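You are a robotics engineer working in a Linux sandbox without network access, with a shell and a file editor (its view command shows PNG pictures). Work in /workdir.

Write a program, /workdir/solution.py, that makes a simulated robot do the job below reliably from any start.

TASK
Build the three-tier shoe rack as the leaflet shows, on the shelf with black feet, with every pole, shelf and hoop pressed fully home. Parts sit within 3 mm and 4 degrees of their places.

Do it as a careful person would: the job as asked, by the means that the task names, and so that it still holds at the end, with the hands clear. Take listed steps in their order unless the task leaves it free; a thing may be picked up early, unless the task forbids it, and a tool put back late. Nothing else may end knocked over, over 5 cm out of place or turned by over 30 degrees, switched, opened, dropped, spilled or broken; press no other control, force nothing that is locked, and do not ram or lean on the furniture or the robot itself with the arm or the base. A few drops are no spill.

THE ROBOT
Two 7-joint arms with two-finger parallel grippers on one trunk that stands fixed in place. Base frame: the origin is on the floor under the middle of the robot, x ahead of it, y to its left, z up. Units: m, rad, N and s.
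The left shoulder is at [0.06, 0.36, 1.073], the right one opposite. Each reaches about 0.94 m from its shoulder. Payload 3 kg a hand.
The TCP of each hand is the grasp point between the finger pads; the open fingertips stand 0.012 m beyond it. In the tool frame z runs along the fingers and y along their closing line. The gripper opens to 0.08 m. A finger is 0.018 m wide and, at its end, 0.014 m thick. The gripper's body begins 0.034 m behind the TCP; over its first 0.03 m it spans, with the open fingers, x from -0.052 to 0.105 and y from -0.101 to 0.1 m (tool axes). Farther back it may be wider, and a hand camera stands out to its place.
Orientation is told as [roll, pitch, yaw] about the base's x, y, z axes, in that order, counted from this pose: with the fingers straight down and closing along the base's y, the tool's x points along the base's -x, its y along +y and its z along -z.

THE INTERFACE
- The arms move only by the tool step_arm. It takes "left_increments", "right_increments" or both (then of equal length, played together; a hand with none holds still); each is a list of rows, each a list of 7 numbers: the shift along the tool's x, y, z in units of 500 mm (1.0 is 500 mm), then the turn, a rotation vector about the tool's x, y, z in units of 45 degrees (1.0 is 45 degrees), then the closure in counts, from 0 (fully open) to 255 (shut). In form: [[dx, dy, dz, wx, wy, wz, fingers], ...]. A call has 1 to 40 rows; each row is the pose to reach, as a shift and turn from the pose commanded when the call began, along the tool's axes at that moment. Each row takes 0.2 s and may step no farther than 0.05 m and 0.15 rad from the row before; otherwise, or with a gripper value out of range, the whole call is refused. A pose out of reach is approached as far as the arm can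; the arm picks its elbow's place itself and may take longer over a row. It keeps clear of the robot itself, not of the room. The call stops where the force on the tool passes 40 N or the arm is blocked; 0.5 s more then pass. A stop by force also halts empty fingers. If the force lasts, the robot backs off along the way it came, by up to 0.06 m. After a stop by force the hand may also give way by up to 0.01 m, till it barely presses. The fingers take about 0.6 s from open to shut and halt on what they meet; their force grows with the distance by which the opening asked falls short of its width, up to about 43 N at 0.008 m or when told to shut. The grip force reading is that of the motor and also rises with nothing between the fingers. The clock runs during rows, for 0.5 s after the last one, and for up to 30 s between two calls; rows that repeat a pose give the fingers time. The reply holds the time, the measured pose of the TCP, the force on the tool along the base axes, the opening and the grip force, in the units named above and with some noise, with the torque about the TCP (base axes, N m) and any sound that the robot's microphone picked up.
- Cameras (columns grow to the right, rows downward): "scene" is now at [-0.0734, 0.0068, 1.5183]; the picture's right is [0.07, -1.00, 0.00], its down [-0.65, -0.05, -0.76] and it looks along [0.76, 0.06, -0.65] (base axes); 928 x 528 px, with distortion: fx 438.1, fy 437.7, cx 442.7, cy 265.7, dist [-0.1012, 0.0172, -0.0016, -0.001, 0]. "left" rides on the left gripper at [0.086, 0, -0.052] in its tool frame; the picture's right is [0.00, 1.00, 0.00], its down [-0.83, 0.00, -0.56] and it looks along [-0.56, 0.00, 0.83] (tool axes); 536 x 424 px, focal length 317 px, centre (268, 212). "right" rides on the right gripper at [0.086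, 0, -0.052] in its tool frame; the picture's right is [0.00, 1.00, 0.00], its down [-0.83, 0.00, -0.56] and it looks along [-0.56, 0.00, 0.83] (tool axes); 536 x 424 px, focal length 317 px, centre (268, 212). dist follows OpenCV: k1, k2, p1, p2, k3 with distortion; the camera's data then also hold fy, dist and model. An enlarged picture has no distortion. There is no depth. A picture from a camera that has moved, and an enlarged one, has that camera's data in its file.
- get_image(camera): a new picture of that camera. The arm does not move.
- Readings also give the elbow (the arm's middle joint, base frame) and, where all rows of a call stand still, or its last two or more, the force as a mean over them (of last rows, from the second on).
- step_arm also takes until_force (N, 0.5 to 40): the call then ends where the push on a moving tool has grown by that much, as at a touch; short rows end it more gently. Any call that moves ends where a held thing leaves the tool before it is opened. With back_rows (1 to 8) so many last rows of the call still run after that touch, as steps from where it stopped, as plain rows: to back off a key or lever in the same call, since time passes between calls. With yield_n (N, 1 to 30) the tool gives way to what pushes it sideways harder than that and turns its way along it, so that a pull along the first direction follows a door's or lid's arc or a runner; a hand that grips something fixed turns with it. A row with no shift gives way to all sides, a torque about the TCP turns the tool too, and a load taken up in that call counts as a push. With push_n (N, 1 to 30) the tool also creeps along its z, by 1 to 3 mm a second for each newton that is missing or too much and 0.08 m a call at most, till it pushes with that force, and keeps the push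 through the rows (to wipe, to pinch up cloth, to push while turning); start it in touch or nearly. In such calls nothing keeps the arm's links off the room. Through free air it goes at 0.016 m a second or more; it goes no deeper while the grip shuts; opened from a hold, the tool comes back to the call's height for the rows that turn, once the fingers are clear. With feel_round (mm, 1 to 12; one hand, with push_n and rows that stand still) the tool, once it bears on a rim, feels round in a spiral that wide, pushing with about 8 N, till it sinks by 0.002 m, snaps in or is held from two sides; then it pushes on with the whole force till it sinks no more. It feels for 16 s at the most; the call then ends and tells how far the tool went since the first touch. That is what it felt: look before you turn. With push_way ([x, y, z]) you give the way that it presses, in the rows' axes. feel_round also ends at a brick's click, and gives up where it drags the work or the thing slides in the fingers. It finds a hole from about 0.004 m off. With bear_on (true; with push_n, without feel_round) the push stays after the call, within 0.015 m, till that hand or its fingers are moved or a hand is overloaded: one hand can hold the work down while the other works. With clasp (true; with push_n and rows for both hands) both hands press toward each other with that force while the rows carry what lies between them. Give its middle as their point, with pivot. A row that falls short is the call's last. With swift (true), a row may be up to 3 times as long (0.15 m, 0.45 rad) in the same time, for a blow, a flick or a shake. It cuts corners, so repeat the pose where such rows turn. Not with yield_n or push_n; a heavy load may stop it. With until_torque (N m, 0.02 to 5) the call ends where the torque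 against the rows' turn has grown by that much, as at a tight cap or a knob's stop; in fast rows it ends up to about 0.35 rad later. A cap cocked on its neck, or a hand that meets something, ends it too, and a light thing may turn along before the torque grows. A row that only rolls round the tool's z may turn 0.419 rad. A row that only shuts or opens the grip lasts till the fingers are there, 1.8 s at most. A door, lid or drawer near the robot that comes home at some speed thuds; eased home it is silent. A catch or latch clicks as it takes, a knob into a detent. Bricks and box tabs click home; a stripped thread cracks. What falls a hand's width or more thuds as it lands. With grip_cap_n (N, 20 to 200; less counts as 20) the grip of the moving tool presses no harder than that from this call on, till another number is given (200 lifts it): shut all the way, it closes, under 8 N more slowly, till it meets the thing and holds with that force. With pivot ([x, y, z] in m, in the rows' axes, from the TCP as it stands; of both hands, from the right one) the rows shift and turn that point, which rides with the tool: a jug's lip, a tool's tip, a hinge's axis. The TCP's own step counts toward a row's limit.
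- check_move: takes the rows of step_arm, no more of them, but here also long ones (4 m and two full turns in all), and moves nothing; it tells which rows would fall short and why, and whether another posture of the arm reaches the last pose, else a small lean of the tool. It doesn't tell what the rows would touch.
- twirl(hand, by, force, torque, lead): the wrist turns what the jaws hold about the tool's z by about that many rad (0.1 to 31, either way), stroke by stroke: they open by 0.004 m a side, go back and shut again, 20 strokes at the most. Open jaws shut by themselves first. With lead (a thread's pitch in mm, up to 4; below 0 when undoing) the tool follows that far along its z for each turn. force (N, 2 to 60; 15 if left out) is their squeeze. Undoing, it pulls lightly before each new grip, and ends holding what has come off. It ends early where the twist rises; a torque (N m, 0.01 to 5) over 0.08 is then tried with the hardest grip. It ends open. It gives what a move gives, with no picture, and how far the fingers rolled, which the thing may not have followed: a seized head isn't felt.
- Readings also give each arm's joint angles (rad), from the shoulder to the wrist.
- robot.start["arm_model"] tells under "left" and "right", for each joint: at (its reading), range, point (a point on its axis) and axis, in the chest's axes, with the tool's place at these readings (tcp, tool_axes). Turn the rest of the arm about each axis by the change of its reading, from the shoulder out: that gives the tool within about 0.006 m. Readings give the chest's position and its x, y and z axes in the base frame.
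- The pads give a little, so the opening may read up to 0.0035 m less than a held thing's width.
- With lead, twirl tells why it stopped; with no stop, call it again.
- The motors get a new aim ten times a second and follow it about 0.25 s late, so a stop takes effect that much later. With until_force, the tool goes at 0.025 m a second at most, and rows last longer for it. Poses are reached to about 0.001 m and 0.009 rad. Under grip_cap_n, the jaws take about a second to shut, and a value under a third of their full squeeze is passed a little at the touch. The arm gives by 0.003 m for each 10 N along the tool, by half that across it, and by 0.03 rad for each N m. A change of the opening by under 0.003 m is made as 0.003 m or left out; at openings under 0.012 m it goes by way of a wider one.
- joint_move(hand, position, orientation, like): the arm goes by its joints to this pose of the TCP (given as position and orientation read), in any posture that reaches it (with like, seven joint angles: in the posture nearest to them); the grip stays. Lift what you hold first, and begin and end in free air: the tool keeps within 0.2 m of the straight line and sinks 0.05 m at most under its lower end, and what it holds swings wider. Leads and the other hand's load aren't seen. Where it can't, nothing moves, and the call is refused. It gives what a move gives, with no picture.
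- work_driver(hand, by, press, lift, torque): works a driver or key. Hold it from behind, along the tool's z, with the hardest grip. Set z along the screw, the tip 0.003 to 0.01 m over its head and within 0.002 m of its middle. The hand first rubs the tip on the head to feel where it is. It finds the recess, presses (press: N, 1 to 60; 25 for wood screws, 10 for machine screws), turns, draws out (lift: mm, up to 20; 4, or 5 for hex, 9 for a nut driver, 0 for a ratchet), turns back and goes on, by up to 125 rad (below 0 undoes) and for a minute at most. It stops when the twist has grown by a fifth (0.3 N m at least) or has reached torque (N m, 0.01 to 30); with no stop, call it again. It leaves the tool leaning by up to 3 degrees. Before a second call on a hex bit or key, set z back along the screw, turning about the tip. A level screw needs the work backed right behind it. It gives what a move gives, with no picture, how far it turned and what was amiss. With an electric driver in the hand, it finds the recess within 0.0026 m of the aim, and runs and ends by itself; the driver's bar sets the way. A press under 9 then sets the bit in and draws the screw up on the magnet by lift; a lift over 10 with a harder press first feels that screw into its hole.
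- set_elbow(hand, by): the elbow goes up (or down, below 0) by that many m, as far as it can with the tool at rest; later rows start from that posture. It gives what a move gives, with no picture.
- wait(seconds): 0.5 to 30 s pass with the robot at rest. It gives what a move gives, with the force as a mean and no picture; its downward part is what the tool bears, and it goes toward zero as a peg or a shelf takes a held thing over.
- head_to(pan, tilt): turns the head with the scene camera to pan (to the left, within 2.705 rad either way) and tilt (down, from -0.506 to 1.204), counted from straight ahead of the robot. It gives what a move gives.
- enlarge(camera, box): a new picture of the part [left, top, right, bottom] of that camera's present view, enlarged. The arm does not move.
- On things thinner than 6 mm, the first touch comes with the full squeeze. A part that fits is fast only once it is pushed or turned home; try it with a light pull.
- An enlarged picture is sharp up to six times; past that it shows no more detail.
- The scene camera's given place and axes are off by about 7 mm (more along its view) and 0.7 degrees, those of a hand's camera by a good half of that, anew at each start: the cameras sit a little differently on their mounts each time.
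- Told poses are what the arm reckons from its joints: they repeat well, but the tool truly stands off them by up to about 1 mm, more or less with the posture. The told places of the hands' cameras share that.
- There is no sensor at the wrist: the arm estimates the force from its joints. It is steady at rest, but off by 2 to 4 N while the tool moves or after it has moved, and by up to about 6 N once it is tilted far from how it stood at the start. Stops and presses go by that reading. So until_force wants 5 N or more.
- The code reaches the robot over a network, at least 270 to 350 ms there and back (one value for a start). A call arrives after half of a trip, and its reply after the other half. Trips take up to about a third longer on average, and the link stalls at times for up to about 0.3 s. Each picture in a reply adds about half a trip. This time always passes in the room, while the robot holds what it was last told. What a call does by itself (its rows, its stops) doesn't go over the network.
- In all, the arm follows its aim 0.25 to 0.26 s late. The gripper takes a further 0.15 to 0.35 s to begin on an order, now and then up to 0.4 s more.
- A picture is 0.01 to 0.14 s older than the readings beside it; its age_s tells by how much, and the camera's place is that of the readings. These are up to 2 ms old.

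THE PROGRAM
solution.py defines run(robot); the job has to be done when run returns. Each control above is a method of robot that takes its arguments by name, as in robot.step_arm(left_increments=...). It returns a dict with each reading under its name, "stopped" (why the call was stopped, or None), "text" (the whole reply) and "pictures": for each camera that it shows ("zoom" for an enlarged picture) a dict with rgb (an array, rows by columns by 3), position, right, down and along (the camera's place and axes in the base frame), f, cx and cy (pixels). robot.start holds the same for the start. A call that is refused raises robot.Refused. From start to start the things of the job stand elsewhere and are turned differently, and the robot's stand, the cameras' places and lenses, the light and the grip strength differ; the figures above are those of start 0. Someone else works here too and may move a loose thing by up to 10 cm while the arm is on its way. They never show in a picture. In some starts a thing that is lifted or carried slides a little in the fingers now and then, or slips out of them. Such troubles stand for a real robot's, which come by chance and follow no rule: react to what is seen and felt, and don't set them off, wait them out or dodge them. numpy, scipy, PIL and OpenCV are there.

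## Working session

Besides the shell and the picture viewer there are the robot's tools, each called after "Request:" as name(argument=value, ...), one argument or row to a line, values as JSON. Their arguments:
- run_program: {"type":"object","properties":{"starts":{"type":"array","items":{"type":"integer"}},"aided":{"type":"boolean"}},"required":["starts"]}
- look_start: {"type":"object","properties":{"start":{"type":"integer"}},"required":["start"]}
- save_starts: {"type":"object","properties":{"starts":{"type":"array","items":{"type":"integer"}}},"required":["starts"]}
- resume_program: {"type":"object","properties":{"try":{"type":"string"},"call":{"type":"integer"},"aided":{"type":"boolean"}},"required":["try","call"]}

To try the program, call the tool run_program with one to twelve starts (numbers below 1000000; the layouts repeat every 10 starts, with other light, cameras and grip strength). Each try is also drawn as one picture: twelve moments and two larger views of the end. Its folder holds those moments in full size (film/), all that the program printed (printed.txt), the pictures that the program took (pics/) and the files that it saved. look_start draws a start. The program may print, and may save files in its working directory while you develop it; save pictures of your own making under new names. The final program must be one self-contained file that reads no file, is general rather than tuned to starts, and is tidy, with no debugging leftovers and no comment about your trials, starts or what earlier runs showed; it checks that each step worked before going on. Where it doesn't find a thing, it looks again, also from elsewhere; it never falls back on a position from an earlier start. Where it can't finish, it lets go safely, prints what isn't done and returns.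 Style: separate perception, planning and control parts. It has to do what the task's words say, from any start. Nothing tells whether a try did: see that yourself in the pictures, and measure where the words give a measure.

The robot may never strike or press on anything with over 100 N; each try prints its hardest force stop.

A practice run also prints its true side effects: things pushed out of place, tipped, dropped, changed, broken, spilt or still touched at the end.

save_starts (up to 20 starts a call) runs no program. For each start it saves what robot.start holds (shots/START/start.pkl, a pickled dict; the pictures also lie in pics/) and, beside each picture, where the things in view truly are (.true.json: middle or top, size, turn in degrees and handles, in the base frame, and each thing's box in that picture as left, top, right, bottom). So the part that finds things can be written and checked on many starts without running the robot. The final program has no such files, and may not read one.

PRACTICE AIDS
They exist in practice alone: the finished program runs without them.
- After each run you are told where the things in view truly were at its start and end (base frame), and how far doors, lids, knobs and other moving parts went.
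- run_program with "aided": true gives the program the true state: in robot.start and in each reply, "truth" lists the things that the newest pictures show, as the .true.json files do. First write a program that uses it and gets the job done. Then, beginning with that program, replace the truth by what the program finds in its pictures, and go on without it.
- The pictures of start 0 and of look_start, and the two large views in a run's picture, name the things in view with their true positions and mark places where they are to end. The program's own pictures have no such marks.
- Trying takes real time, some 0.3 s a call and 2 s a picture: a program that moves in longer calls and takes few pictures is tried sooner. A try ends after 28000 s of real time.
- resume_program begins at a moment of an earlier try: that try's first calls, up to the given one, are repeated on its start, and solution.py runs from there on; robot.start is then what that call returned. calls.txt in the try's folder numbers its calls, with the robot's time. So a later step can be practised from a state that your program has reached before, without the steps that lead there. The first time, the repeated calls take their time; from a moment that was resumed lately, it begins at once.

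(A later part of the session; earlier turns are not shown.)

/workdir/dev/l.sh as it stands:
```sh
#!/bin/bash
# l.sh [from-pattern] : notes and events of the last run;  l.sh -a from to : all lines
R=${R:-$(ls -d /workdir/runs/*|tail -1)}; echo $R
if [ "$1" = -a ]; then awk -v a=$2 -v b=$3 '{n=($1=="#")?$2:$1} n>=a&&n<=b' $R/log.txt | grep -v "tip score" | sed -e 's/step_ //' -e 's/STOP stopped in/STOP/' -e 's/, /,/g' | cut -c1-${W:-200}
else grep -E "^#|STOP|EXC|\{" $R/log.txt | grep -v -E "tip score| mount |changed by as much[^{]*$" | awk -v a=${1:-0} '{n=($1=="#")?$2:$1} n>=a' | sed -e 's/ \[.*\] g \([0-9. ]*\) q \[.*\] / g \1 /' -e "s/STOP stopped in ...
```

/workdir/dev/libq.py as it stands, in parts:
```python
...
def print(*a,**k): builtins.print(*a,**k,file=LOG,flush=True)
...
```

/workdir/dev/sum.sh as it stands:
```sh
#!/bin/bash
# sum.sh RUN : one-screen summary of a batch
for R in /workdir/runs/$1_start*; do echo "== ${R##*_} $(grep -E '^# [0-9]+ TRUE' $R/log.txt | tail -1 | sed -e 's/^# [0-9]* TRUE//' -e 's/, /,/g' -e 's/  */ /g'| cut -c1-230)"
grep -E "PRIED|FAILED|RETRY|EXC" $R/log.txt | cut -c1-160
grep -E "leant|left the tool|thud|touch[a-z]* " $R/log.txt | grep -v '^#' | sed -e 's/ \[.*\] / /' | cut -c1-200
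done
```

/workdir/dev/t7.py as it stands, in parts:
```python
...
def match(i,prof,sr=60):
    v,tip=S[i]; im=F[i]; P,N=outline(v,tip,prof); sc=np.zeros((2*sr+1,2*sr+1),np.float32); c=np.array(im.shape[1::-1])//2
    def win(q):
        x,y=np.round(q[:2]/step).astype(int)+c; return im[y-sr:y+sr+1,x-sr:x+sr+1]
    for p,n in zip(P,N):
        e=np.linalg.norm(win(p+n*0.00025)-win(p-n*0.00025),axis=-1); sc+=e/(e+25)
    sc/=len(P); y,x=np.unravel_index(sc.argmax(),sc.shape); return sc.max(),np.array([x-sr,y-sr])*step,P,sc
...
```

Request:
run_program(
  starts=[100,101,102,103,104,105,106,107,108,109,110,113],
)

```text
start 100: the program ran to its end; ended at 1131 s after 681 calls; force stops 0; side effects: none; picture: runs/050_start100/film.png
truly, at the start (base frame, m): footed shelf middle [0.791, -0.029, 0.76], turned -93.0 degrees; grid shelf middle [0.827, 0.433, 0.787], turned -2.0 degrees; wood-topped shelf middle [0.844, -0.514, 0.788], turned 0.0 degrees; copper pole middle [0.605, 0.271, 0.834], turned -90.0 degrees; copper pole middle [0.66, 0.271, 0.834], turned -90.0 degrees; copper pole middle [0.715, 0.271, 0.834], turned -90.0 degrees; copper pole middle [0.77, 0.271, 0.834], turned -90.0 degrees; copper pole middle [0.647, -0.353, 0.834], turned -87.0 degrees; copper pole middle [0.702, -0.35, 0.834], turned -87.0 degrees; copper pole middle [0.757, -0.346, 0.834], turned -87.0 degrees; copper pole middle [0.812, -0.343, 0.834], turned -87.0 degrees; copper hoop middle [0.93, 0.272, 0.802], turned -90.0 degrees; copper hoop middle [0.972, -0.334, 0.802], turned -87.0 degrees
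truly, at the end (base frame, m): footed shelf middle [0.791, -0.029, 0.759], turned -94.0 degrees; grid shelf middle [0.791, -0.029, 0.952], turned -94.0 degrees; wood-topped shelf middle [0.791, -0.029, 1.145], turned 86.0 degrees; copper pole middle [0.894, 0.206, 1.048], turned -96.0 degrees; copper pole middle [0.718, 0.217, 1.048], turned -95.0 degrees; copper pole middle [0.718, 0.217, 0.857], turned -96.0 degrees; copper pole middle [0.894, 0.206, 0.857], turned -95.0 degrees; copper pole middle [0.863, -0.274, 1.048], turned -83.0 degrees; copper pole middle [0.688, -0.263, 1.048], turned -173.0 degrees; copper pole middle [0.688, -0.263, 0.857], turned -81.0 degrees; copper pole middle [0.864, -0.274, 0.857], turned -175.0 degrees; copper hoop middle [0.806, 0.211, 1.196], turned -94.0 degrees; copper hoop middle [0.775, -0.269, 1.196], turned -94.0 degrees

start 101: the program ran to its end; ended at 1074 s after 698 calls; force stops 0; side effects: none; picture: runs/050_start101/film.png
truly, at the start (base frame, m): footed shelf middle [0.765, -0.035, 0.76], turned -90.0 degrees; grid shelf middle [0.855, 0.427, 0.787], turned 0.0 degrees; wood-topped shelf middle [0.795, -0.51, 0.788], turned 2.0 degrees; copper pole middle [0.607, 0.271, 0.834], turned -91.0 degrees; copper pole middle [0.662, 0.27, 0.834], turned -91.0 degrees; copper pole middle [0.717, 0.268, 0.834], turned -91.0 degrees; copper pole middle [0.772, 0.267, 0.834], turned -91.0 degrees; copper pole middle [0.643, -0.328, 0.834], turned -92.0 degrees; copper pole middle [0.698, -0.33, 0.834], turned -92.0 degrees; copper pole middle [0.753, -0.331, 0.834], turned -92.0 degrees; copper pole middle [0.808, -0.333, 0.834], turned -92.0 degrees; copper hoop middle [0.932, 0.262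, 0.802], turned -91.0 degrees; copper hoop middle [0.968, -0.337, 0.802], turned -92.0 degrees; drying block middle [0.812, 0.266, 0.754], turned -91.0 degrees; drying rest middle [0.855, 0.427, 0.762], turned -90.0 degrees
truly, at the end (base frame, m): footed shelf middle [0.765, -0.037, 0.759], turned -90.0 degrees; grid shelf middle [0.765, -0.037, 0.952], turned -90.0 degrees; wood-topped shelf middle [0.765, -0.037, 1.145], turned 90.0 degrees; copper pole middle [0.853, 0.203, 1.048], turned -97.0 degrees; copper pole middle [0.677, 0.204, 1.048], turned -8.0 degrees; copper pole middle [0.677, 0.204, 0.857], turned -99.0 degrees; copper pole middle [0.853, 0.203, 0.857], turned -6.0 degrees; copper pole middle [0.853, -0.278, 1.048], turned -89.0 degrees; copper pole middle [0.677, -0.278, 1.048], turned -177.0 degrees; copper pole middle [0.677, -0.278, 0.857], turned -87.0 degrees; copper pole middle [0.853, -0.278, 0.857], turned -65.0 degrees; copper hoop middle [0.766, 0.203, 1.196], turned -90.0 degrees; copper hoop middle [0.765, -0.278, 1.196], turned -90.0 degrees

start 102: the program ran to its end; ended at 1135 s after 722 calls; force stops 0; side effects: none; picture: runs/050_start102/film.png
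truly, at the start (base frame, m): footed shelf middle [0.75, -0.043, 0.76], turned -90.0 degrees; grid shelf middle [0.866, 0.423, 0.787], turned 1.0 degrees; wood-topped shelf middle [0.808, -0.489, 0.788], turned -3.0 degrees; copper pole middle [0.628, 0.261, 0.834], turned -89.0 degrees; copper pole middle [0.683, 0.261, 0.834], turned -89.0 degrees; copper pole middle [0.738, 0.262, 0.834], turned -89.0 degrees; copper pole middle [0.793, 0.263, 0.834], turned -89.0 degrees; copper pole middle [0.63, -0.34, 0.834], turned -90.0 degrees; copper pole middle [0.685, -0.34, 0.834], turned -90.0 degrees; copper pole middle [0.74, -0.34, 0.834], turned -90.0 degrees; copper pole middle [0.795, -0.34, 0.834], turned -90.0 degrees; copper hoop middle [0.953, 0.264, 0.802], turned -89.0 degrees; copper hoop middle [0.955, -0.34, 0.802], turned -90.0 degrees; drying block middle [0.835, -0.34, 0.754], turned -90.0 degrees; drying rest middle [0.808, -0.489, 0.762], turned -93.0 degrees
truly, at the end (base frame, m): footed shelf middle [0.75, -0.043, 0.759], turned -90.0 degrees; grid shelf middle [0.75, -0.043, 0.952], turned -90.0 degrees; wood-topped shelf middle [0.749, -0.043, 1.145], turned 90.0 degrees; copper pole middle [0.837, 0.198, 1.048], turned -6.0 degrees; copper pole middle [0.661, 0.198, 1.048], turned -8.0 degrees; copper pole middle [0.661, 0.197, 0.857], turned -97.0 degrees; copper pole middle [0.837, 0.198, 0.857], turned -120.0 degrees; copper pole middle [0.838, -0.283, 1.048], turned -177.0 degrees; copper pole middle [0.662, -0.284, 1.048], turned -177.0 degrees; copper pole middle [0.662, -0.284, 0.857], turned -87.0 degrees; copper pole middle [0.838, -0.283, 0.857], turned -87.0 degrees; copper hoop middle [0.749, 0.198, 1.196], turned -90.0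 degrees; copper hoop middle [0.75, -0.284, 1.196], turned -90.0 degrees

start 103: the program ran to its end; ended at 569 s after 362 calls; force stops 1, the hardest at 40 N; side effects: sr pole2 on the floor; picture: runs/050_start103/film.png
truly, at the start (base frame, m): footed shelf middle [0.761, -0.034, 0.76], turned -92.0 degrees; grid shelf middle [0.82, 0.416, 0.787], turned 4.0 degrees; wood-topped shelf middle [0.84, -0.494, 0.788], turned 1.0 degrees; copper pole middle [0.605, 0.265, 0.834], turned -90.0 degrees; copper pole middle [0.66, 0.264, 0.834], turned -90.0 degrees; copper pole middle [0.715, 0.264, 0.834], turned -90.0 degrees; copper pole middle [0.77, 0.264, 0.834], turned -90.0 degrees; copper pole middle [0.628, -0.329, 0.834], turned -90.0 degrees; copper pole middle [0.683, -0.329, 0.834], turned -90.0 degrees; copper pole middle [0.738, -0.329, 0.834], turned -90.0 degrees; copper pole middle [0.793, -0.329, 0.834], turned -90.0 degrees; copper hoop middle [0.93, 0.263, 0.802], turned -90.0 degrees; copper hoop middle [0.953, -0.33, 0.802], turned -90.0 degrees
truly, at the end (base frame, m): footed shelf middle [0.761, -0.02, 0.76], turned -93.0 degrees; grid shelf middle [0.761, -0.018, 0.953], turned -93.0 degrees; wood-topped shelf middle [0.84, -0.494, 0.788], turned 1.0 degrees; copper pole middle [0.862, 0.218, 1.048], turned -96.0 degrees; copper pole middle [0.356, 0.223, 0.011], turned -31.0 degrees; copper pole middle [0.686, 0.226, 0.857], turned -98.0 degrees; copper pole middle [0.861, 0.217, 0.857], turned -7.0 degrees; copper pole middle [0.628, -0.329, 0.834], turned -90.0 degrees; copper pole middle [0.683, -0.329, 0.834], turned -90.0 degrees; copper pole middle [0.661, -0.255, 0.857], turned -87.0 degrees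; copper pole middle [0.837, -0.263, 0.857], turned -64.0 degrees; copper hoop middle [0.929, 0.263, 0.802], turned -90.0 degrees; copper hoop middle [0.953, -0.33, 0.802], turned -90.0 degrees
Trouble with the near left pole: its socket was not seen.
FAILED 359 Trouble('a loose pole is missing')

start 104: the program ran to its end; ended at 1104 s after 676 calls; force stops 0; side effects: none; picture: runs/050_start104/film.png
truly, at the start (base frame, m): footed shelf middle [0.765, -0.035, 0.76], turned -90.0 degrees; grid shelf middle [0.85, 0.422, 0.787], turned 0.0 degrees; wood-topped shelf middle [0.85, -0.492, 0.788], turned 0.0 degrees; copper pole middle [0.63, 0.27, 0.834], turned -90.0 degrees; copper pole middle [0.685, 0.27, 0.834], turned -90.0 degrees; copper pole middle [0.74, 0.27, 0.834], turned -90.0 degrees; copper pole middle [0.795, 0.27, 0.834], turned -90.0 degrees; copper pole middle [0.63, -0.34, 0.834], turned -90.0 degrees; copper pole middle [0.685, -0.34, 0.834], turned -90.0 degrees; copper pole middle [0.74, -0.34, 0.834], turned -90.0 degrees; copper pole middle [0.795, -0.34, 0.834], turned -90.0 degrees; copper hoop middle [0.955, 0.27, 0.802], turned -90.0 degrees; copper hoop middle [0.955, -0.34, 0.802], turned -90.0 degrees; drying block middle [0.835, -0.34, 0.754], turned -90.0 degrees
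truly, at the end (base frame, m): footed shelf middle [0.765, -0.036, 0.759], turned -90.0 degrees; grid shelf middle [0.764, -0.036, 0.952], turned -90.0 degrees; wood-topped shelf middle [0.764, -0.036, 1.145], turned 90.0 degrees; copper pole middle [0.853, 0.204, 1.048], turned -95.0 degrees; copper pole middle [0.677, 0.204, 1.048], turned -7.0 degrees; copper pole middle [0.677, 0.204, 0.857], turned -97.0 degrees; copper pole middle [0.853, 0.204, 0.857], turned -6.0 degrees; copper pole middle [0.852, -0.277, 1.048], turned -87.0 degrees; copper pole middle [0.676, -0.277, 1.048], turned -176.0 degrees; copper pole middle [0.676, -0.277, 0.857], turned -86.0 degrees; copper pole middle [0.852, -0.277, 0.857], turned -63.0 degrees; copper hoop middle [0.765, 0.204, 1.196], turned -90.0 degrees; copper hoop middle [0.764, -0.277, 1.196], turned -90.0 degrees

start 105: the program ran to its end; ended at 1106 s after 697 calls; force stops 0; side effects: none; picture: runs/050_start105/film.png
truly, at the start (base frame, m): footed shelf middle [0.765, -0.035, 0.76], turned -90.0 degrees; grid shelf middle [0.85, 0.422, 0.787], turned 0.0 degrees; wood-topped shelf middle [0.85, -0.492, 0.788], turned 0.0 degrees; copper pole middle [0.63, 0.27, 0.834], turned -90.0 degrees; copper pole middle [0.685, 0.27, 0.834], turned -90.0 degrees; copper pole middle [0.74, 0.27, 0.834], turned -90.0 degrees; copper pole middle [0.795, 0.27, 0.834], turned -90.0 degrees; copper pole middle [0.63, -0.34, 0.834], turned -90.0 degrees; copper pole middle [0.685, -0.34, 0.834], turned -90.0 degrees; copper pole middle [0.74, -0.34, 0.834], turned -90.0 degrees; copper pole middle [0.795, -0.34, 0.834], turned -90.0 degrees; copper hoop middle [0.955, 0.27, 0.802], turned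 -90.0 degrees; copper hoop middle [0.955, -0.34, 0.802], turned -90.0 degrees
truly, at the end (base frame, m): footed shelf middle [0.765, -0.036, 0.759], turned -90.0 degrees; grid shelf middle [0.765, -0.035, 0.952], turned -90.0 degrees; wood-topped shelf middle [0.765, -0.035, 1.145], turned 90.0 degrees; copper pole middle [0.854, 0.205, 1.048], turned -96.0 degrees; copper pole middle [0.678, 0.206, 1.048], turned -7.0 degrees; copper pole middle [0.678, 0.206, 0.857], turned -97.0 degrees; copper pole middle [0.854, 0.205, 0.857], turned -120.0 degrees; copper pole middle [0.852, -0.276, 1.048], turned -88.0 degrees; copper pole middle [0.676, -0.275, 1.048], turned -176.0 degrees; copper pole middle [0.676, -0.276, 0.857], turned -86.0 degrees; copper pole middle [0.852, -0.276, 0.857], turned -64.0 degrees; copper hoop middle [0.766, 0.205, 1.196], turned -90.0 degrees; copper hoop middle [0.764, -0.276, 1.196], turned -90.0 degrees

start 106: the program ran to its end; ended at 1126 s after 712 calls; force stops 0; side effects: none; picture: runs/050_start106/film.png
truly, at the start (base frame, m): footed shelf middle [0.765, -0.035, 0.76], turned -90.0 degrees; grid shelf middle [0.85, 0.422, 0.787], turned 0.0 degrees; wood-topped shelf middle [0.85, -0.492, 0.788], turned 0.0 degrees; copper pole middle [0.63, 0.27, 0.834], turned -90.0 degrees; copper pole middle [0.685, 0.27, 0.834], turned -90.0 degrees; copper pole middle [0.74, 0.27, 0.834], turned -90.0 degrees; copper pole middle [0.795, 0.27, 0.834], turned -90.0 degrees; copper pole middle [0.63, -0.34, 0.834], turned -90.0 degrees; copper pole middle [0.685, -0.34, 0.834], turned -90.0 degrees; copper pole middle [0.74, -0.34, 0.834], turned -90.0 degrees; copper pole middle [0.795, -0.34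, 0.834], turned -90.0 degrees; copper hoop middle [0.955, 0.27, 0.802], turned -90.0 degrees; copper hoop middle [0.955, -0.34, 0.802], turned -90.0 degrees; drying block middle [0.835, -0.34, 0.754], turned -90.0 degrees; drying rest middle [0.85, -0.492, 0.762], turned -90.0 degrees; drying block middle [0.835, 0.27, 0.754], turned -90.0 degrees
truly, at the end (base frame, m): footed shelf middle [0.763, -0.034, 0.759], turned -90.0 degrees; grid shelf middle [0.763, -0.034, 0.952], turned -90.0 degrees; wood-topped shelf middle [0.763, -0.034, 1.145], turned 90.0 degrees; copper pole middle [0.851, 0.206, 1.048], turned -95.0 degrees; copper pole middle [0.675, 0.207, 1.048], turned -7.0 degrees; copper pole middle [0.676, 0.207, 0.857], turned -97.0 degrees; copper pole middle [0.852, 0.206, 0.857], turned -6.0 degrees; copper pole middle [0.85, -0.275, 1.048], turned -87.0 degrees; copper pole middle [0.674, -0.275, 1.048], turned -177.0 degrees; copper pole middle [0.675, -0.275, 0.857], turned -87.0 degrees; copper pole middle [0.851, -0.275, 0.857], turned -63.0 degrees; copper hoop middle [0.763, 0.206, 1.196], turned -90.0 degrees; copper hoop middle [0.762, -0.275, 1.196], turned -90.0 degrees

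start 107: the program ran to its end; ended at 1104 s after 694 calls; force stops 1, the hardest at 40 N; side effects: none; picture: runs/050_start107/film.png
truly, at the start (base frame, m): footed shelf middle [0.765, -0.035, 0.76], turned -90.0 degrees; grid shelf middle [0.85, 0.422, 0.787], turned 0.0 degrees; wood-topped shelf middle [0.85, -0.492, 0.788], turned 0.0 degrees; copper pole middle [0.63, 0.27, 0.834], turned -90.0 degrees; copper pole middle [0.685, 0.27, 0.834], turned -90.0 degrees; copper pole middle [0.74, 0.27, 0.834], turned -90.0 degrees; copper pole middle [0.795, 0.27, 0.834], turned -90.0 degrees; copper pole middle [0.63, -0.34, 0.834], turned -90.0 degrees; copper pole middle [0.685, -0.34, 0.834], turned -90.0 degrees; copper pole middle [0.74, -0.34, 0.834], turned -90.0 degrees; copper pole middle [0.795, -0.34, 0.834], turned -90.0 degrees; copper hoop middle [0.955, 0.27, 0.802], turned -90.0 degrees; copper hoop middle [0.955, -0.34, 0.802], turned -90.0 degrees; drying block middle [0.835, 0.27, 0.754], turned -90.0 degrees; drying rest middle [0.85, 0.422, 0.762], turned -90.0 degrees; drying block middle [0.835, -0.34, 0.754], turned -90.0 degrees
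truly, at the end (base frame, m): footed shelf middle [0.765, -0.035, 0.759], turned -90.0 degrees; grid shelf middle [0.764, -0.035, 0.952], turned -90.0 degrees; wood-topped shelf middle [0.764, -0.035, 1.145], turned 90.0 degrees; copper pole middle [0.853, 0.206, 1.048], turned -96.0 degrees; copper pole middle [0.677, 0.206, 1.048], turned -7.0 degrees; copper pole middle [0.677, 0.206, 0.857], turned -97.0 degrees; copper pole middle [0.853, 0.206, 0.857], turned -5.0 degrees; copper pole middle [0.852, -0.275, 1.048], turned -87.0 degrees; copper pole middle [0.676, -0.275, 1.048], turned -176.0 degrees; copper pole middle [0.676, -0.275, 0.857], turned -86.0 degrees; copper pole middle [0.852, -0.275, 0.857], turned -63.0 degrees; copper hoop middle [0.765, 0.206, 1.196], turned -90.0 degrees; copper hoop middle [0.764, -0.275, 1.196], turned -90.0 degrees

start 108: the program ran to its end; ended at 1118 s after 687 calls; force stops 0; side effects: none; picture: runs/050_start108/film.png
truly, at the start (base frame, m): footed shelf middle [0.765, -0.035, 0.76], turned -90.0 degrees; grid shelf middle [0.85, 0.422, 0.787], turned 0.0 degrees; wood-topped shelf middle [0.85, -0.492, 0.788], turned 0.0 degrees; copper pole middle [0.63, 0.27, 0.834], turned -90.0 degrees; copper pole middle [0.685, 0.27, 0.834], turned -90.0 degrees; copper pole middle [0.74, 0.27, 0.834], turned -90.0 degrees; copper pole middle [0.795, 0.27, 0.834], turned -90.0 degrees; copper pole middle [0.63, -0.34, 0.834], turned -90.0 degrees; copper pole middle [0.685, -0.34, 0.834], turned -90.0 degrees; copper pole middle [0.74, -0.34, 0.834], turned -90.0 degrees; copper pole middle [0.795, -0.34, 0.834], turned -90.0 degrees; copper hoop middle [0.955, 0.27, 0.802], turned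 -90.0 degrees; copper hoop middle [0.955, -0.34, 0.802], turned -90.0 degrees; drying block middle [0.835, -0.34, 0.754], turned -90.0 degrees; drying rest middle [0.85, -0.492, 0.762], turned -90.0 degrees
truly, at the end (base frame, m): footed shelf middle [0.765, -0.035, 0.759], turned -90.0 degrees; grid shelf middle [0.765, -0.035, 0.952], turned -90.0 degrees; wood-topped shelf middle [0.765, -0.035, 1.145], turned 90.0 degrees; copper pole middle [0.853, 0.206, 1.048], turned -96.0 degrees; copper pole middle [0.677, 0.206, 1.048], turned -7.0 degrees; copper pole middle [0.677, 0.206, 0.857], turned -97.0 degrees; copper pole middle [0.853, 0.205, 0.857], turned -6.0 degrees; copper pole middle [0.853, -0.276, 1.048], turned -87.0 degrees; copper pole middle [0.677, -0.276, 1.048], turned -176.0 degrees; copper pole middle [0.677, -0.276, 0.857], turned -86.0 degrees; copper pole middle [0.853, -0.276, 0.857], turned -68.0 degrees; copper hoop middle [0.765, 0.206, 1.196], turned -90.0 degrees; copper hoop middle [0.764, -0.276, 1.196], turned -90.0 degrees

start 109: the program ran to its end; ended at 1082 s after 703 calls; force stops 0; side effects: none; picture: runs/050_start109/film.png
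truly, at the start (base frame, m): footed shelf middle [0.765, -0.035, 0.76], turned -90.0 degrees; grid shelf middle [0.85, 0.422, 0.787], turned 0.0 degrees; wood-topped shelf middle [0.85, -0.492, 0.788], turned 0.0 degrees; copper pole middle [0.63, 0.27, 0.834], turned -90.0 degrees; copper pole middle [0.685, 0.27, 0.834], turned -90.0 degrees; copper pole middle [0.74, 0.27, 0.834], turned -90.0 degrees; copper pole middle [0.795, 0.27, 0.834], turned -90.0 degrees; copper pole middle [0.63, -0.34, 0.834], turned -90.0 degrees; copper pole middle [0.685, -0.34, 0.834], turned -90.0 degrees; copper pole middle [0.74, -0.34, 0.834], turned -90.0 degrees; copper pole middle [0.795, -0.34, 0.834], turned -90.0 degrees; copper hoop middle [0.955, 0.27, 0.802], turned -90.0 degrees; copper hoop middle [0.955, -0.34, 0.802], turned -90.0 degrees; drying block middle [0.835, -0.34, 0.754], turned -90.0 degrees; drying block middle [0.835, 0.27, 0.754], turned -90.0 degrees
truly, at the end (base frame, m): footed shelf middle [0.765, -0.034, 0.759], turned -90.0 degrees; grid shelf middle [0.764, -0.034, 0.952], turned -90.0 degrees; wood-topped shelf middle [0.764, -0.035, 1.145], turned 90.0 degrees; copper pole middle [0.853, 0.206, 1.048], turned -96.0 degrees; copper pole middle [0.677, 0.206, 1.048], turned -7.0 degrees; copper pole middle [0.677, 0.206, 0.857], turned -97.0 degrees; copper pole middle [0.853, 0.206, 0.857], turned -120.0 degrees; copper pole middle [0.851, -0.275, 1.048], turned -87.0 degrees; copper pole middle [0.675, -0.275, 1.048], turned -176.0 degrees; copper pole middle [0.676, -0.275, 0.857], turned -86.0 degrees; copper pole middle [0.852, -0.275, 0.857], turned -63.0 degrees; copper hoop middle [0.765, 0.206, 1.196], turned -90.0 degrees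; copper hoop middle [0.763, -0.275, 1.196], turned -90.0 degrees

start 110: the program ran to its end; ended at 1130 s after 711 calls; force stops 0; side effects: none; picture: runs/050_start110/film.png
truly, at the start (base frame, m): footed shelf middle [0.791, -0.029, 0.76], turned -93.0 degrees; grid shelf middle [0.827, 0.433, 0.787], turned -2.0 degrees; wood-topped shelf middle [0.844, -0.514, 0.788], turned 0.0 degrees; copper pole middle [0.605, 0.271, 0.834], turned -90.0 degrees; copper pole middle [0.66, 0.271, 0.834], turned -90.0 degrees; copper pole middle [0.715, 0.271, 0.834], turned -90.0 degrees; copper pole middle [0.77, 0.271, 0.834], turned -90.0 degrees; copper pole middle [0.647, -0.353, 0.834], turned -87.0 degrees; copper pole middle [0.702, -0.35, 0.834], turned -87.0 degrees; copper pole middle [0.757, -0.346, 0.834], turned -87.0 degrees; copper pole middle [0.812, -0.343, 0.834], turned -87.0 degrees; copper hoop middle [0.93, 0.272, 0.802], turned -90.0 degrees; copper hoop middle [0.972, -0.334, 0.802], turned -87.0 degrees
truly, at the end (base frame, m): footed shelf middle [0.791, -0.029, 0.759], turned -93.0 degrees; grid shelf middle [0.79, -0.028, 0.952], turned -93.0 degrees; wood-topped shelf middle [0.79, -0.028, 1.145], turned 87.0 degrees; copper pole middle [0.893, 0.206, 1.048], turned -95.0 degrees; copper pole middle [0.717, 0.217, 1.048], turned -96.0 degrees; copper pole middle [0.717, 0.217, 0.857], turned -96.0 degrees; copper pole middle [0.893, 0.206, 0.857], turned -95.0 degrees; copper pole middle [0.864, -0.274, 1.048], turned -82.0 degrees; copper pole middle [0.688, -0.263, 1.048], turned -173.0 degrees; copper pole middle [0.688, -0.263, 0.857], turned -82.0 degrees; copper pole middle [0.864, -0.274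, 0.857], turned -175.0 degrees; copper hoop middle [0.805, 0.212, 1.196], turned -93.0 degrees; copper hoop middle [0.775, -0.269, 1.196], turned -93.0 degrees

start 113: the program ran to its end; ended at 1084 s after 694 calls; force stops 0; side effects: none; picture: runs/050_start113/film.png
truly, at the start (base frame, m): footed shelf middle [0.761, -0.034, 0.76], turned -92.0 degrees; grid shelf middle [0.82, 0.416, 0.787], turned 4.0 degrees; wood-topped shelf middle [0.84, -0.494, 0.788], turned 1.0 degrees; copper pole middle [0.605, 0.265, 0.834], turned -90.0 degrees; copper pole middle [0.66, 0.264, 0.834], turned -90.0 degrees; copper pole middle [0.715, 0.264, 0.834], turned -90.0 degrees; copper pole middle [0.77, 0.264, 0.834], turned -90.0 degrees; copper pole middle [0.628, -0.329, 0.834], turned -90.0 degrees; copper pole middle [0.683, -0.329, 0.834], turned -90.0 degrees; copper pole middle [0.738, -0.329, 0.834], turned -90.0 degrees; copper pole middle [0.793, -0.329, 0.834], turned -90.0 degrees; copper hoop middle [0.93, 0.263, 0.802], turned -90.0 degrees; copper hoop middle [0.953, -0.33, 0.802], turned -90.0 degrees; drying block middle [0.81, 0.263, 0.754], turned -90.0 degrees; drying rest middle [0.82, 0.416, 0.762], turned -86.0 degrees; drying block middle [0.833, -0.329, 0.754], turned -90.0 degrees
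truly, at the end (base frame, m): footed shelf middle [0.761, -0.035, 0.759], turned -92.0 degrees; grid shelf middle [0.761, -0.035, 0.952], turned -92.0 degrees; wood-topped shelf middle [0.76, -0.035, 1.145], turned 88.0 degrees; copper pole middle [0.857, 0.203, 1.048], turned -96.0 degrees; copper pole middle [0.681, 0.209, 1.048], turned -22.0 degrees; copper pole middle [0.681, 0.209, 0.857], turned -97.0 degrees; copper pole middle [0.857, 0.203, 0.857], turned -6.0 degrees; copper pole middle [0.84, -0.278, 1.048], turned -87.0 degrees; copper pole middle [0.664, -0.272, 1.048], turned -176.0 degrees; copper pole middle [0.665, -0.272, 0.857], turned -86.0 degrees; copper pole middle [0.841, -0.278, 0.857], turned -87.0 degrees; copper hoop middle [0.769, 0.206, 1.196], turned -92.0 degrees; copper hoop middle [0.752, -0.275, 1.196], turned -92.0 degrees
```

```bash
cd /workdir; dev/sum.sh 050 | grep -v "^== [0-9]* $"; R=runs/050_start103 W=210 dev/l.sh -a 296 345
```

```text
== start100 
== start101 
# 117 RETRY straighten
== start102 
# 304 RETRY straighten
# 367 RETRY straighten
# 401 RETRY straighten
# 442 PRIED 0.0045
== start103 
# 59 RETRY straighten
# 322 RETRY near left pole its socket was not seen
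# 359 FAILED Traceback (most recent call last):
333 step_ l 529.4  {'heard': 'thud, thud'}
== start104 
== start105 
== start106 
# 394 RETRY straighten
== start107 
== start108 
== start109 
# 110 RETRY straighten
== start110 
== start113 
# 111 RETRY straighten
# 427 PRIED 0.0043
runs/050_start103
296 l 457.9 [0.8592,0.2017,1.1305] [-0.003,0.449,3.044] F [-3.2,-1.4,14.9] M [0.23,-0.03,0.32] g 0.0226 38.3 q [0.37,0.65,-0.26,1.15,0.14,0.92,-3.1]  
297 l 459.3 [0.8589,0.2019,1.1291] [-0.003,0.454,3.044] F [-2.8,-1.7,19.1] M [0.33,-0.11,0.41] g 0.0226 38.0 q [0.38,0.64,-0.26,1.16,0.13,0.91,-3.1]  
298 l 460.7 [0.859,0.2025,1.1289] [0.002,0.453,3.046] F [-3.6,-1.1,24.1] M [0.26,-0.44,0.23] g 0.0226 37.9 q [0.37,0.64,-0.26,1.16,0.14,0.9,-3.1]  
299 l 462.0 [0.8593,0.2021,1.1269] [-0.002,0.452,3.044] F [-3.0,-1.8,27.2] M [0.29,-0.52,0.38] g 0.0226 38.2 q [0.37,0.65,-0.26,1.16,0.13,0.9,-3.1]  
300 l 463.2 [0.8594,0.2022,1.1243] [0.0,0.451,3.044] F [-2.7,-2.8,28.1] M [0.55,-0.54,0.43] g 0.0226 37.9 q [0.37,0.65,-0.25,1.16,0.14,0.9,-3.1]  {'heard': 'snap'}
301 l 465.0 [0.8592,0.2022,1.1243] [0.0,0.451,3.044] F [-3.8,-1.7,2.9] M [0.36,-0.35,0.22] g 0.0226 37.8 q [0.37,0.64,-0.25,1.17,0.13,0.9,-3.1]  
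# 301 press True [ 0.0006 -0.0001  0.1707]
302 l 466.2 [0.8591,0.2023,1.1241] [0.0,0.448,3.044] F [-3.4,-1.2,0.7] M [0.35,-0.27,0.19] g 0.0356 0.1 q [0.37,0.64,-0.25,1.17,0.13,0.9,-3.1]  
303 l 467.4 [0.8587,0.2037,1.1818] [0.0,0.447,3.044] F [-2.3,-0.6,1.4] M [0.28,-0.33,0.33] g 0.0356 0.0 q [0.34,0.66,-0.24,0.99,0.12,1.06,-3.09]  
# 304 top [0.0009 0.0005 0.    ]
# 304 plan left [0.6581 0.264  0.9288] [0.6809 0.2092 0.9713] tilt 20.0000 cam [-0.2432  0.9077 -0.342 ] room 0.0133
305 l 469.2 [0.8534,0.2025,1.2054] [0.0,0.45,3.044] F [-2.6,-1.3,1.0] M [0.45,-0.38,0.34] g 0.0356 0.1 q [0.34,0.65,-0.23,0.95,0.12,1.11,-3.08]  
306 joint l 472.6 [0.6574,0.2635,1.2031] [0.0,-0.347,-1.307] F [-2.8,-0.3,1.1] M [0.28,-0.3,0.15] g 0.0356 0.1 q [-0.22,0.06,0.3,1.71,0.33,1.27,-1.32]  
307 l 475.2 [0.6591,0.2642,0.9686] [0.0,-0.347,-1.309] F [-1.6,0.4,1.3] M [0.14,-0.16,0.33] g 0.0356 0.1 q [-0.25,0.26,0.36,2.07,0.35,0.74,-1.47]  
309 l 476.7 [0.6584,0.2641,0.9479] [0.001,-0.349,-1.311] F [-2.2,1.0,1.6] M [0.22,-0.03,0.36] g 0.0356 0.0 q [-0.24,0.3,0.36,2.08,0.36,0.69,-1.48]  
310 l 477.7 [0.6584,0.2644,0.9464] [0.0,-0.347,-1.309] F [-2.9,1.4,1.1] M [-0.07,-0.26,0.33] g 0.0356 0.0 q [-0.24,0.3,0.36,2.08,0.36,0.69,-1.48]  
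311 l 480.1 [0.6583,0.2644,0.91] [0.0,-0.347,-1.309] F [-2.6,1.1,2.5] M [0.18,-0.23,0.23] g 0.0356 0.1 q [-0.24,0.37,0.36,2.09,0.36,0.61,-1.5]  
312 l 481.5 [0.6583,0.2645,0.9099] [-0.002,-0.356,-1.309] F [-3.5,1.3,1.7] M [0.04,-0.36,0.21] g 0.0226 38.3 q [-0.24,0.37,0.36,2.09,0.37,0.61,-1.51]  
313 l 482.9 [0.6585,0.2648,0.9451] [-0.002,-0.356,-1.309] F [-3.1,-0.5,0.1] M [0.23,-0.22,0.31] g 0.0211 37.8 q [-0.25,0.3,0.36,2.08,0.36,0.68,-1.49]  
314 l 485.3 [0.6579,0.2642,1.1756] [-0.004,-0.356,-1.309] F [-3.0,0.1,1.5] M [0.3,-0.24,0.2] g 0.0211 38.1 q [-0.27,0.06,0.34,1.78,0.34,1.21,-1.34]  
315 l 488.5 [0.6811,0.2092,1.1753] [0.0,-0.363,-0.124] F [-2.1,-0.6,-0.4] M [0.26,-0.27,0.23] g 0.0211 38.0 q [-0.14,0.04,0.39,1.87,-0.08,0.88,0.16]  
# 317 drop 0.0165 0.0266 0.0174
# 317 look (0.6500 0.0106 [0.0005 0.     0.    ])
318 l 491.7 [0.6822,0.2089,1.1609] [0.002,-0.366,-0.124] F [-1.7,-0.7,0.9] M [0.27,-0.03,0.27] g 0.0211 38.0 q [-0.14,0.05,0.39,1.9,-0.09,0.84,0.17] STOP row 5 (left hand): the force on the tool changed by as m
# 318 enter -0.0205 [0.0002 0.001  0.0205] [ 0.0007 -0.0005  0.2085]
# 318 SLID down -0.0205
319 l 492.7 [0.6832,0.2086,1.1751] [-0.007,-0.358,-0.114] F [-2.6,-0.9,-3.0] M [-0.03,-0.39,0.01] g 0.021 37.7 q [-0.14,0.05,0.39,1.86,-0.08,0.89,0.17]  
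320 l 493.7 [0.6832,0.2091,1.1966] [0.0,-0.356,-0.115] F [-1.9,-0.5,-1.4] M [0.04,-0.23,0.2] g 0.021 38.3 q [-0.13,0.04,0.39,1.81,-0.08,0.94,0.17]  
# 322 drop -0.0005 0.9444 0.6214
# 322 look None
# 322 RETRY near left pole its socket was not seen
323 l 495.8 [0.6806,0.2085,1.1964] [0.005,-0.367,-0.126] F [-3.3,-1.7,-0.7] M [0.23,-0.41,0.39] g 0.021 38.1 q [-0.13,0.03,0.39,1.83,-0.08,0.93,0.16]  
324 l 502.6 [0.67,0.2368,1.1964] [0.005,-0.363,-0.718] F [-2.7,-0.4,0.2] M [0.21,-0.39,0.35] g 0.0209 37.4 q [-0.18,0.0,0.34,1.84,0.22,1.0,-0.65]  
325 l 509.4 [0.659,0.266,1.1958] [0.002,-0.36,-1.309] F [-1.1,-0.2,1.8] M [0.21,0.0,0.2] g 0.0209 37.6 q [-0.23,0.06,0.3,1.73,0.34,1.25,-1.34]  
326 l 515.0 [0.6581,0.2648,1.0804] [0.002,-0.36,-1.309] F [-2.5,0.7,0.8] M [-0.01,-0.21,0.14] g 0.0209 38.5 q [-0.21,0.11,0.3,1.96,0.37,0.98,-1.42]  
327 l 520.6 [0.6576,0.2638,0.9654] [0.002,-0.361,-1.309] F [-2.7,-0.3,1.4] M [0.12,-0.46,0.5] g 0.0206 38.7 q [-0.2,0.26,0.3,2.08,0.4,0.73,-1.5]  
328 l 521.6 [0.6584,0.2642,0.9652] [0.002,-0.36,-1.309] F [-3.4,0.0,0.7] M [0.04,-0.36,0.42] g 0.0206 37.7 q [-0.19,0.26,0.3,2.07,0.39,0.73,-1.5]  
329 l 522.9 [0.6585,0.2656,0.9647] [0.003,-0.363,-1.318] F [-2.5,0.5,9.1] M [0.13,-0.28,0.3] g 0.0206 37.6 q [-0.2,0.26,0.3,2.07,0.4,0.73,-1.52]  
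330 l 524.4 [0.6589,0.2657,0.9645] [0.007,-0.365,-1.32] F [-2.6,1.5,1.9] M [0.01,0.03,0.2] g 0.0206 37.6 q [-0.2,0.26,0.3,2.07,0.4,0.72,-1.52] STOP row 4 (left hand): the force on the tool changed by as much as
331 l 525.9 [0.6583,0.2651,0.9645] [0.005,-0.363,-1.311] F [-2.0,-0.8,3.4] M [0.25,-0.08,0.32] g 0.0206 38.0 q [-0.2,0.26,0.3,2.08,0.4,0.72,-1.51] STOP row 3 (left hand): the force on the tool changed by as muc
332 l 527.3 [0.6583,0.2652,0.9645] [0.005,-0.363,-1.311] F [-2.2,-0.7,3.6] M [0.27,-0.11,0.32] g 0.0356 0.0 q [-0.2,0.26,0.3,2.08,0.4,0.72,-1.51]  
333 l 529.4 [0.6521,0.287,1.0254] [0.005,-0.365,-1.311] F [-3.3,0.4,0.9] M [0.17,-0.45,0.22] g 0.0356 0.0 q [-0.23,0.15,0.29,2.05,0.4,0.87,-1.51]  {'heard': 'thud,thud'}
334 l 531.4 [0.6525,0.2871,1.2035] [0.005,-0.363,-1.311] F [-3.4,0.9,1.9] M [0.22,-0.45,0.31] g 0.0356 0.1 q [-0.24,0.03,0.26,1.74,0.35,1.28,-1.37]  
335 joint l 533.9 [0.3792,0.4701,1.2496] [0.002,-0.263,0.002] F [-3.1,0.4,2.6] M [0.34,-0.29,0.18] g 0.0356 0.0 q [-0.21,-0.85,-0.11,2.42,-0.01,1.32,-0.29]  
```

```bash
cd /workdir; R=runs/050_start103; grep -E "tip score" $R/log.txt | tail -4; grep -n -E "STOP" $R/log.txt | grep -v "changed by as much" | cut -c1-330; grep -E "STOP" runs/050_start107/log.txt | grep -v "changed by as much" | cut -c1-330; ls $R/pics | grep png | tail -42 | head -24 | tr '\n' ' '; cat dev/mont.py; grep -n -E "^(31[3-9]|32[0-2]) " $R/calls.txt
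```

```text
# 131 tip score 0.9547 [ 0.0005  0.001  -0.    ]
# 288 tip score 0.9353 [-0.0014  0.0001  0.    ]
# 316 tip score 0.6637 [-0.0022  0.0009  0.    ]
# 321 tip score 1.0854 [ 0.0014 -0.0018 -0.    ]
157:158 step_ l 234.0 [0.7588, 0.4126, 0.8185] [0.0, -0.351, 0.002] F [-1.3, 0.8, 0.7] M [0.11, -0.17, 0.19] g 0.0476 0.0 q [-0.12, 0.71, 0.04, 1.86, 0.01, 0.23, -0.1] STOP stopped in row 9 (left hand): the force on the tool passed its limit at 40 N (the readings are from after the  
65 step_ l 104.3 [0.7409, 0.2697, 0.911] [0.0, 0.005, -0.007] F [-0.7, -0.3, 1.7] M [-0.01, -0.18, 0.05] g 0.0227 44.9 q [0.13, 0.6, 0.01, 1.63, -0.0, 0.92, 0.13] STOP stopped in row 1 (left hand): the force on the tool passed its limit at 40 N (the readings are from after the  
230_zoom.png 232_zoom.png 233_zoom.png 235_zoom.png 236_zoom.png 238_zoom.png 239_zoom.png 241_zoom.png 243_zoom.png 315_scene.png 319_left.png 326_zoom.png 327_zoom.png 343_left.png 348_left.png 356_zoom.png 357_zoom.png 361_zoom.png 362_zoom.png 378_zoom.png 379_zoom.png 380_zoom.png 381_zoom.png 382_zoom.png import sys
from PIL import Image, ImageDraw
# usage: mont.py out cols scale files...
out,cols,sc=sys.argv[1],int(sys.argv[2]),float(sys.argv[3]); fs=sys.argv[4:]
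ims=[Image.open(f).convert('RGB') for f in fs]; ims=[i.resize((int(i.width*sc),int(i.height*sc)),Image.LANCZOS) for i in ims]
w=max(i.width for i in ims); h=max(i.height for i in ims)
W=Image.new('RGB',(w*cols,h*((len(ims)+cols-1)//cols)))
for k,i in enumerate(ims):
    ImageDraw.Draw(i).text((3,3),fs[k].split('/')[-1],fill=(255,0,255)); W.paste(i,((k%cols)*w,(k//cols)*h))
W.save(out)
313:313 482.9 s step_arm
314:314 485.3 s step_arm
315:315 488.5 s step_arm
316:316 488.9 s enlarge
317:317 489.4 s enlarge
318:318 491.7 s step_arm
319:319 492.7 s step_arm
320:320 493.7 s step_arm
321:321 494.0 s enlarge
322:322 494.5 s enlarge
```

```bash
cd /workdir/runs/050_start103/pics; python ../../../dev/mont.py /tmp/m.png 2 0.75 356_zoom.png 357_zoom.png 361_zoom.png 362_zoom.png; cd /workdir;  R=runs/050_start103 W=400 dev/l.sh -a 154 161;  R=runs/050_start107 W=400 dev/l.sh -a 61 68
```

```text
runs/050_start103
154 l 229.1 [0.7595,0.4129,0.8334] [-0.007,-0.354,-0.004] F [-3.0,-1.6,0.7] M [0.43,-0.44,0.27] g 0.0476 0.1 q [-0.13,0.68,0.06,1.86,0.01,0.25,-0.11]  
155 l 230.1 [0.7582,0.4128,0.8301] [0.003,-0.353,0.002] F [-1.0,0.2,2.6] M [0.21,-0.04,0.13] g 0.0476 0.0 q [-0.12,0.68,0.04,1.87,0.0,0.24,-0.09]  
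# 157 unmoved (0.0001 0.0001 0.0002 0.0001)
158 l 234.0 [0.7588,0.4126,0.8185] [0.0,-0.351,0.002] F [-1.3,0.8,0.7] M [0.11,-0.17,0.19] g 0.0476 0.0 q [-0.12,0.71,0.04,1.86,0.01,0.23,-0.1] STOP row 9 (left hand): the force on the tool passed its limit at 40 N (the readings are from after the  
159 l 235.0 [0.759,0.4126,0.8184] [0.0,-0.354,0.002] F [-2.8,0.1,5.8] M [0.14,-0.18,0.15] g 0.0476 0.1 q [-0.12,0.71,0.04,1.86,0.01,0.22,-0.1]  
160 l 236.8 [0.7377,0.411,0.8185] [0.0,-0.356,0.002] F [-2.5,-1.3,7.1] M [0.39,-0.33,0.28] g 0.0476 0.1 q [-0.12,0.66,0.05,1.95,0.01,0.18,-0.1]  
161 l 237.9 [0.7366,0.4114,0.8245] [0.0,-0.353,0.002] F [-2.8,-0.5,0.0] M [0.28,-0.33,0.05] g 0.0476 0.1 q [-0.12,0.65,0.05,1.96,0.01,0.19,-0.1]  
runs/050_start107
61 l 98.5 [0.7417,0.2704,0.9457] [0.0,0.005,0.002] F [0.8,-0.2,1.2] M [0.01,0.02,0.06] g 0.0365 0.2 q [0.13,0.55,0.0,1.61,-0.0,0.98,0.13]  
62 l 99.5 [0.74,0.2701,0.9466] [0.0,-0.005,0.002] F [0.8,-0.4,1.5] M [0.1,0.0,0.02] g 0.0365 0.0 q [0.13,0.54,0.0,1.63,-0.0,0.97,0.14]  
63 l 100.6 [0.7414,0.2691,0.9481] [0.0,0.004,-0.009] F [0.8,-0.4,1.4] M [0.07,0.01,0.08] g 0.0365 0.0 q [0.13,0.55,0.01,1.61,-0.0,0.99,0.13]  
64 l 103.0 [0.7408,0.2698,0.9108] [0.0,0.004,-0.007] F [-0.5,-0.6,0.9] M [0.07,-0.11,-0.01] g 0.0365 0.0 q [0.13,0.6,0.01,1.64,-0.0,0.92,0.13]  
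65 l 104.3 [0.7409,0.2697,0.911] [0.0,0.005,-0.007] F [-0.7,-0.3,1.7] M [-0.01,-0.18,0.05] g 0.0227 44.9 q [0.13,0.6,0.01,1.63,-0.0,0.92,0.13] STOP row 1 (left hand): the force on the tool passed its limit at 40 N (the readings are from after the  
66 l 106.2 [0.7405,0.2702,0.9461] [0.0,0.005,-0.007] F [1.0,-0.6,0.0] M [0.08,0.0,-0.01] g 0.0227 44.7 q [0.12,0.55,0.01,1.62,-0.0,0.98,0.13]  
67 l 107.5 [0.7409,0.2703,0.9839] [0.0,0.007,-0.007] F [-0.2,-0.9,-1.3] M [0.18,-0.13,0.02] g 0.0227 44.1 q [0.12,0.51,0.01,1.58,-0.0,1.06,0.13]  
68 l 109.0 [0.6796,0.2049,0.9849] [0.002,0.002,-0.129] F [0.2,-2.1,-0.3] M [0.21,0.0,-0.01] g 0.0227 44.5 q [0.19,0.36,0.06,1.81,-0.03,0.97,0.13]  
```

View /tmp/m.png

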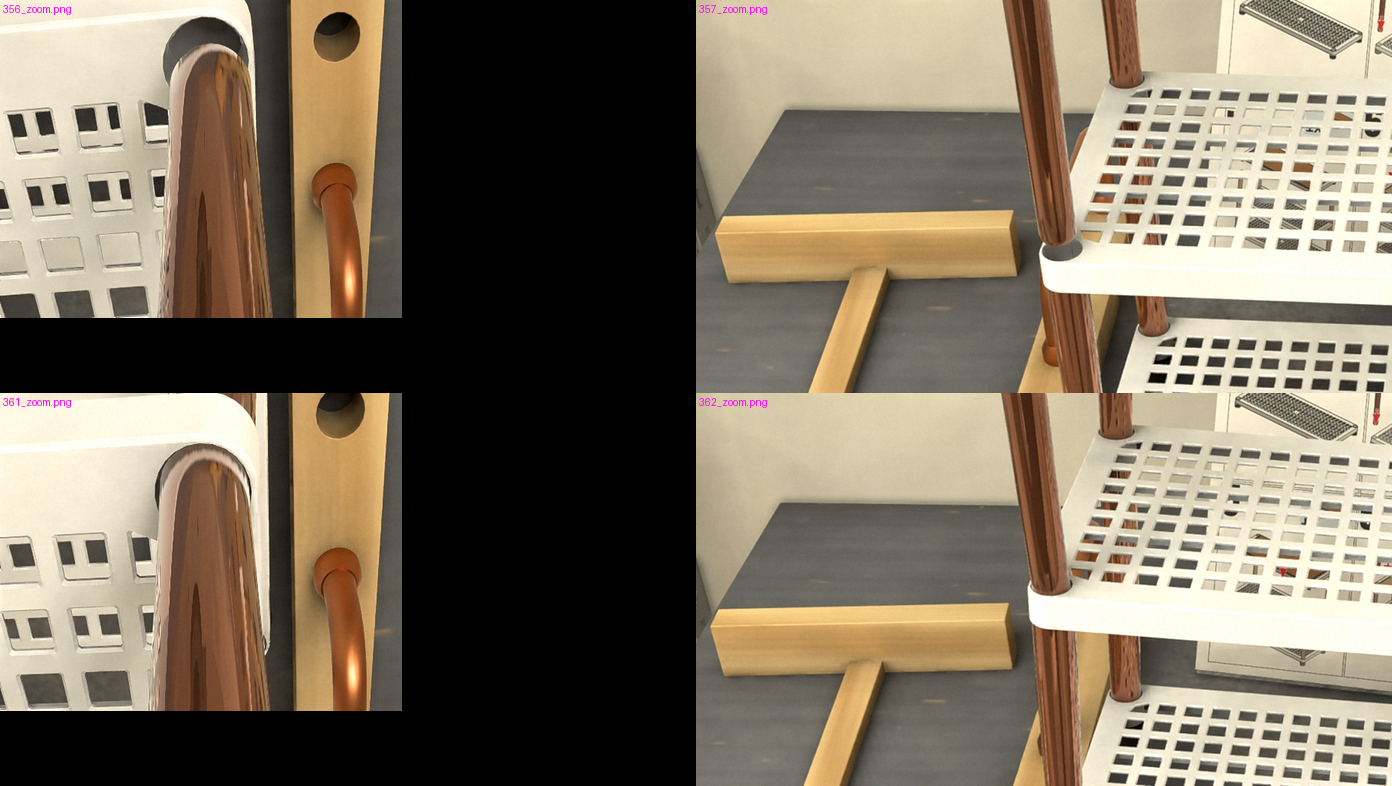

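```bash
cd /workdir; python - <<'E'
import glob,re,numpy as np
rows=[]
for f in glob.glob('runs/0[45]*_start*/log.txt'):
    for l in open(f):
        m=re.match(r'# (\d+) drop (\S+) (\S+) (\S+)',l)
        if m and f[5:8] in('045','046','050'): rows.append((float(m[2]),float(m[3]),float(m[4]),f,m[1]))
a=np.array([r[:3] for r in rows]); print(len(a),np.percentile(a[:,1],[0,1,2,5,10,50]).round(2),np.percentile(a[:,2],[50,90,99,100]).round(2),np.percentile(a[:,0],[0,1,5,50,95,99,100]))
for r in rows:
    if r[1]<0.6 or abs(r[0])>0.003 or r[1]-r[2]<0.1: print(r)
s=[]
for f in glob.glob('runs/0[45]*_start*/log.txt'):
    for l in open(f):
        m=re.match(r'# (\d+) tip score (\S+)',l)
        if m and f[5:8] in('045','046','050'): s.append(float(m[2]))
print(np.percentile(s,[0,1,2,5,10,50]))
E
```

```text
271 [0.03 0.55 0.6  0.64 0.67 0.81] [0.27 0.56 0.74 0.8 ] [-0.0045 -0.0025 -0.002  -0.0005  0.0015  0.0025  0.024 ]
(-0.0025, 0.5415, 0.0873, 'runs/046_start32/log.txt', '336')
(0.024, 0.6841, 0.2083, 'runs/050_start110/log.txt', '68')
(-0.0045, 0.8465, 0.3885, 'runs/050_start110/log.txt', '71')
(0.0165, 0.0266, 0.0174, 'runs/050_start103/log.txt', '317')
(-0.002, 0.4066, 0.0484, 'runs/046_start25/log.txt', '316')
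(0.002, 0.5974, 0.2629, 'runs/045_start16/log.txt', '41')
(-0.0015, 0.8823, 0.8032, 'runs/046_start13/log.txt', '126')
(0.001, 0.5582, 0.2728, 'runs/046_start23/log.txt', '378')
(0.0005, 0.5664, 0.255, 'runs/046_start31/log.txt', '58')
(0.0015, 0.5934, 0.2685, 'runs/046_start31/log.txt', '109')
[0.6637  0.75948 0.80062 0.8357  0.8525  0.9769 ]
```

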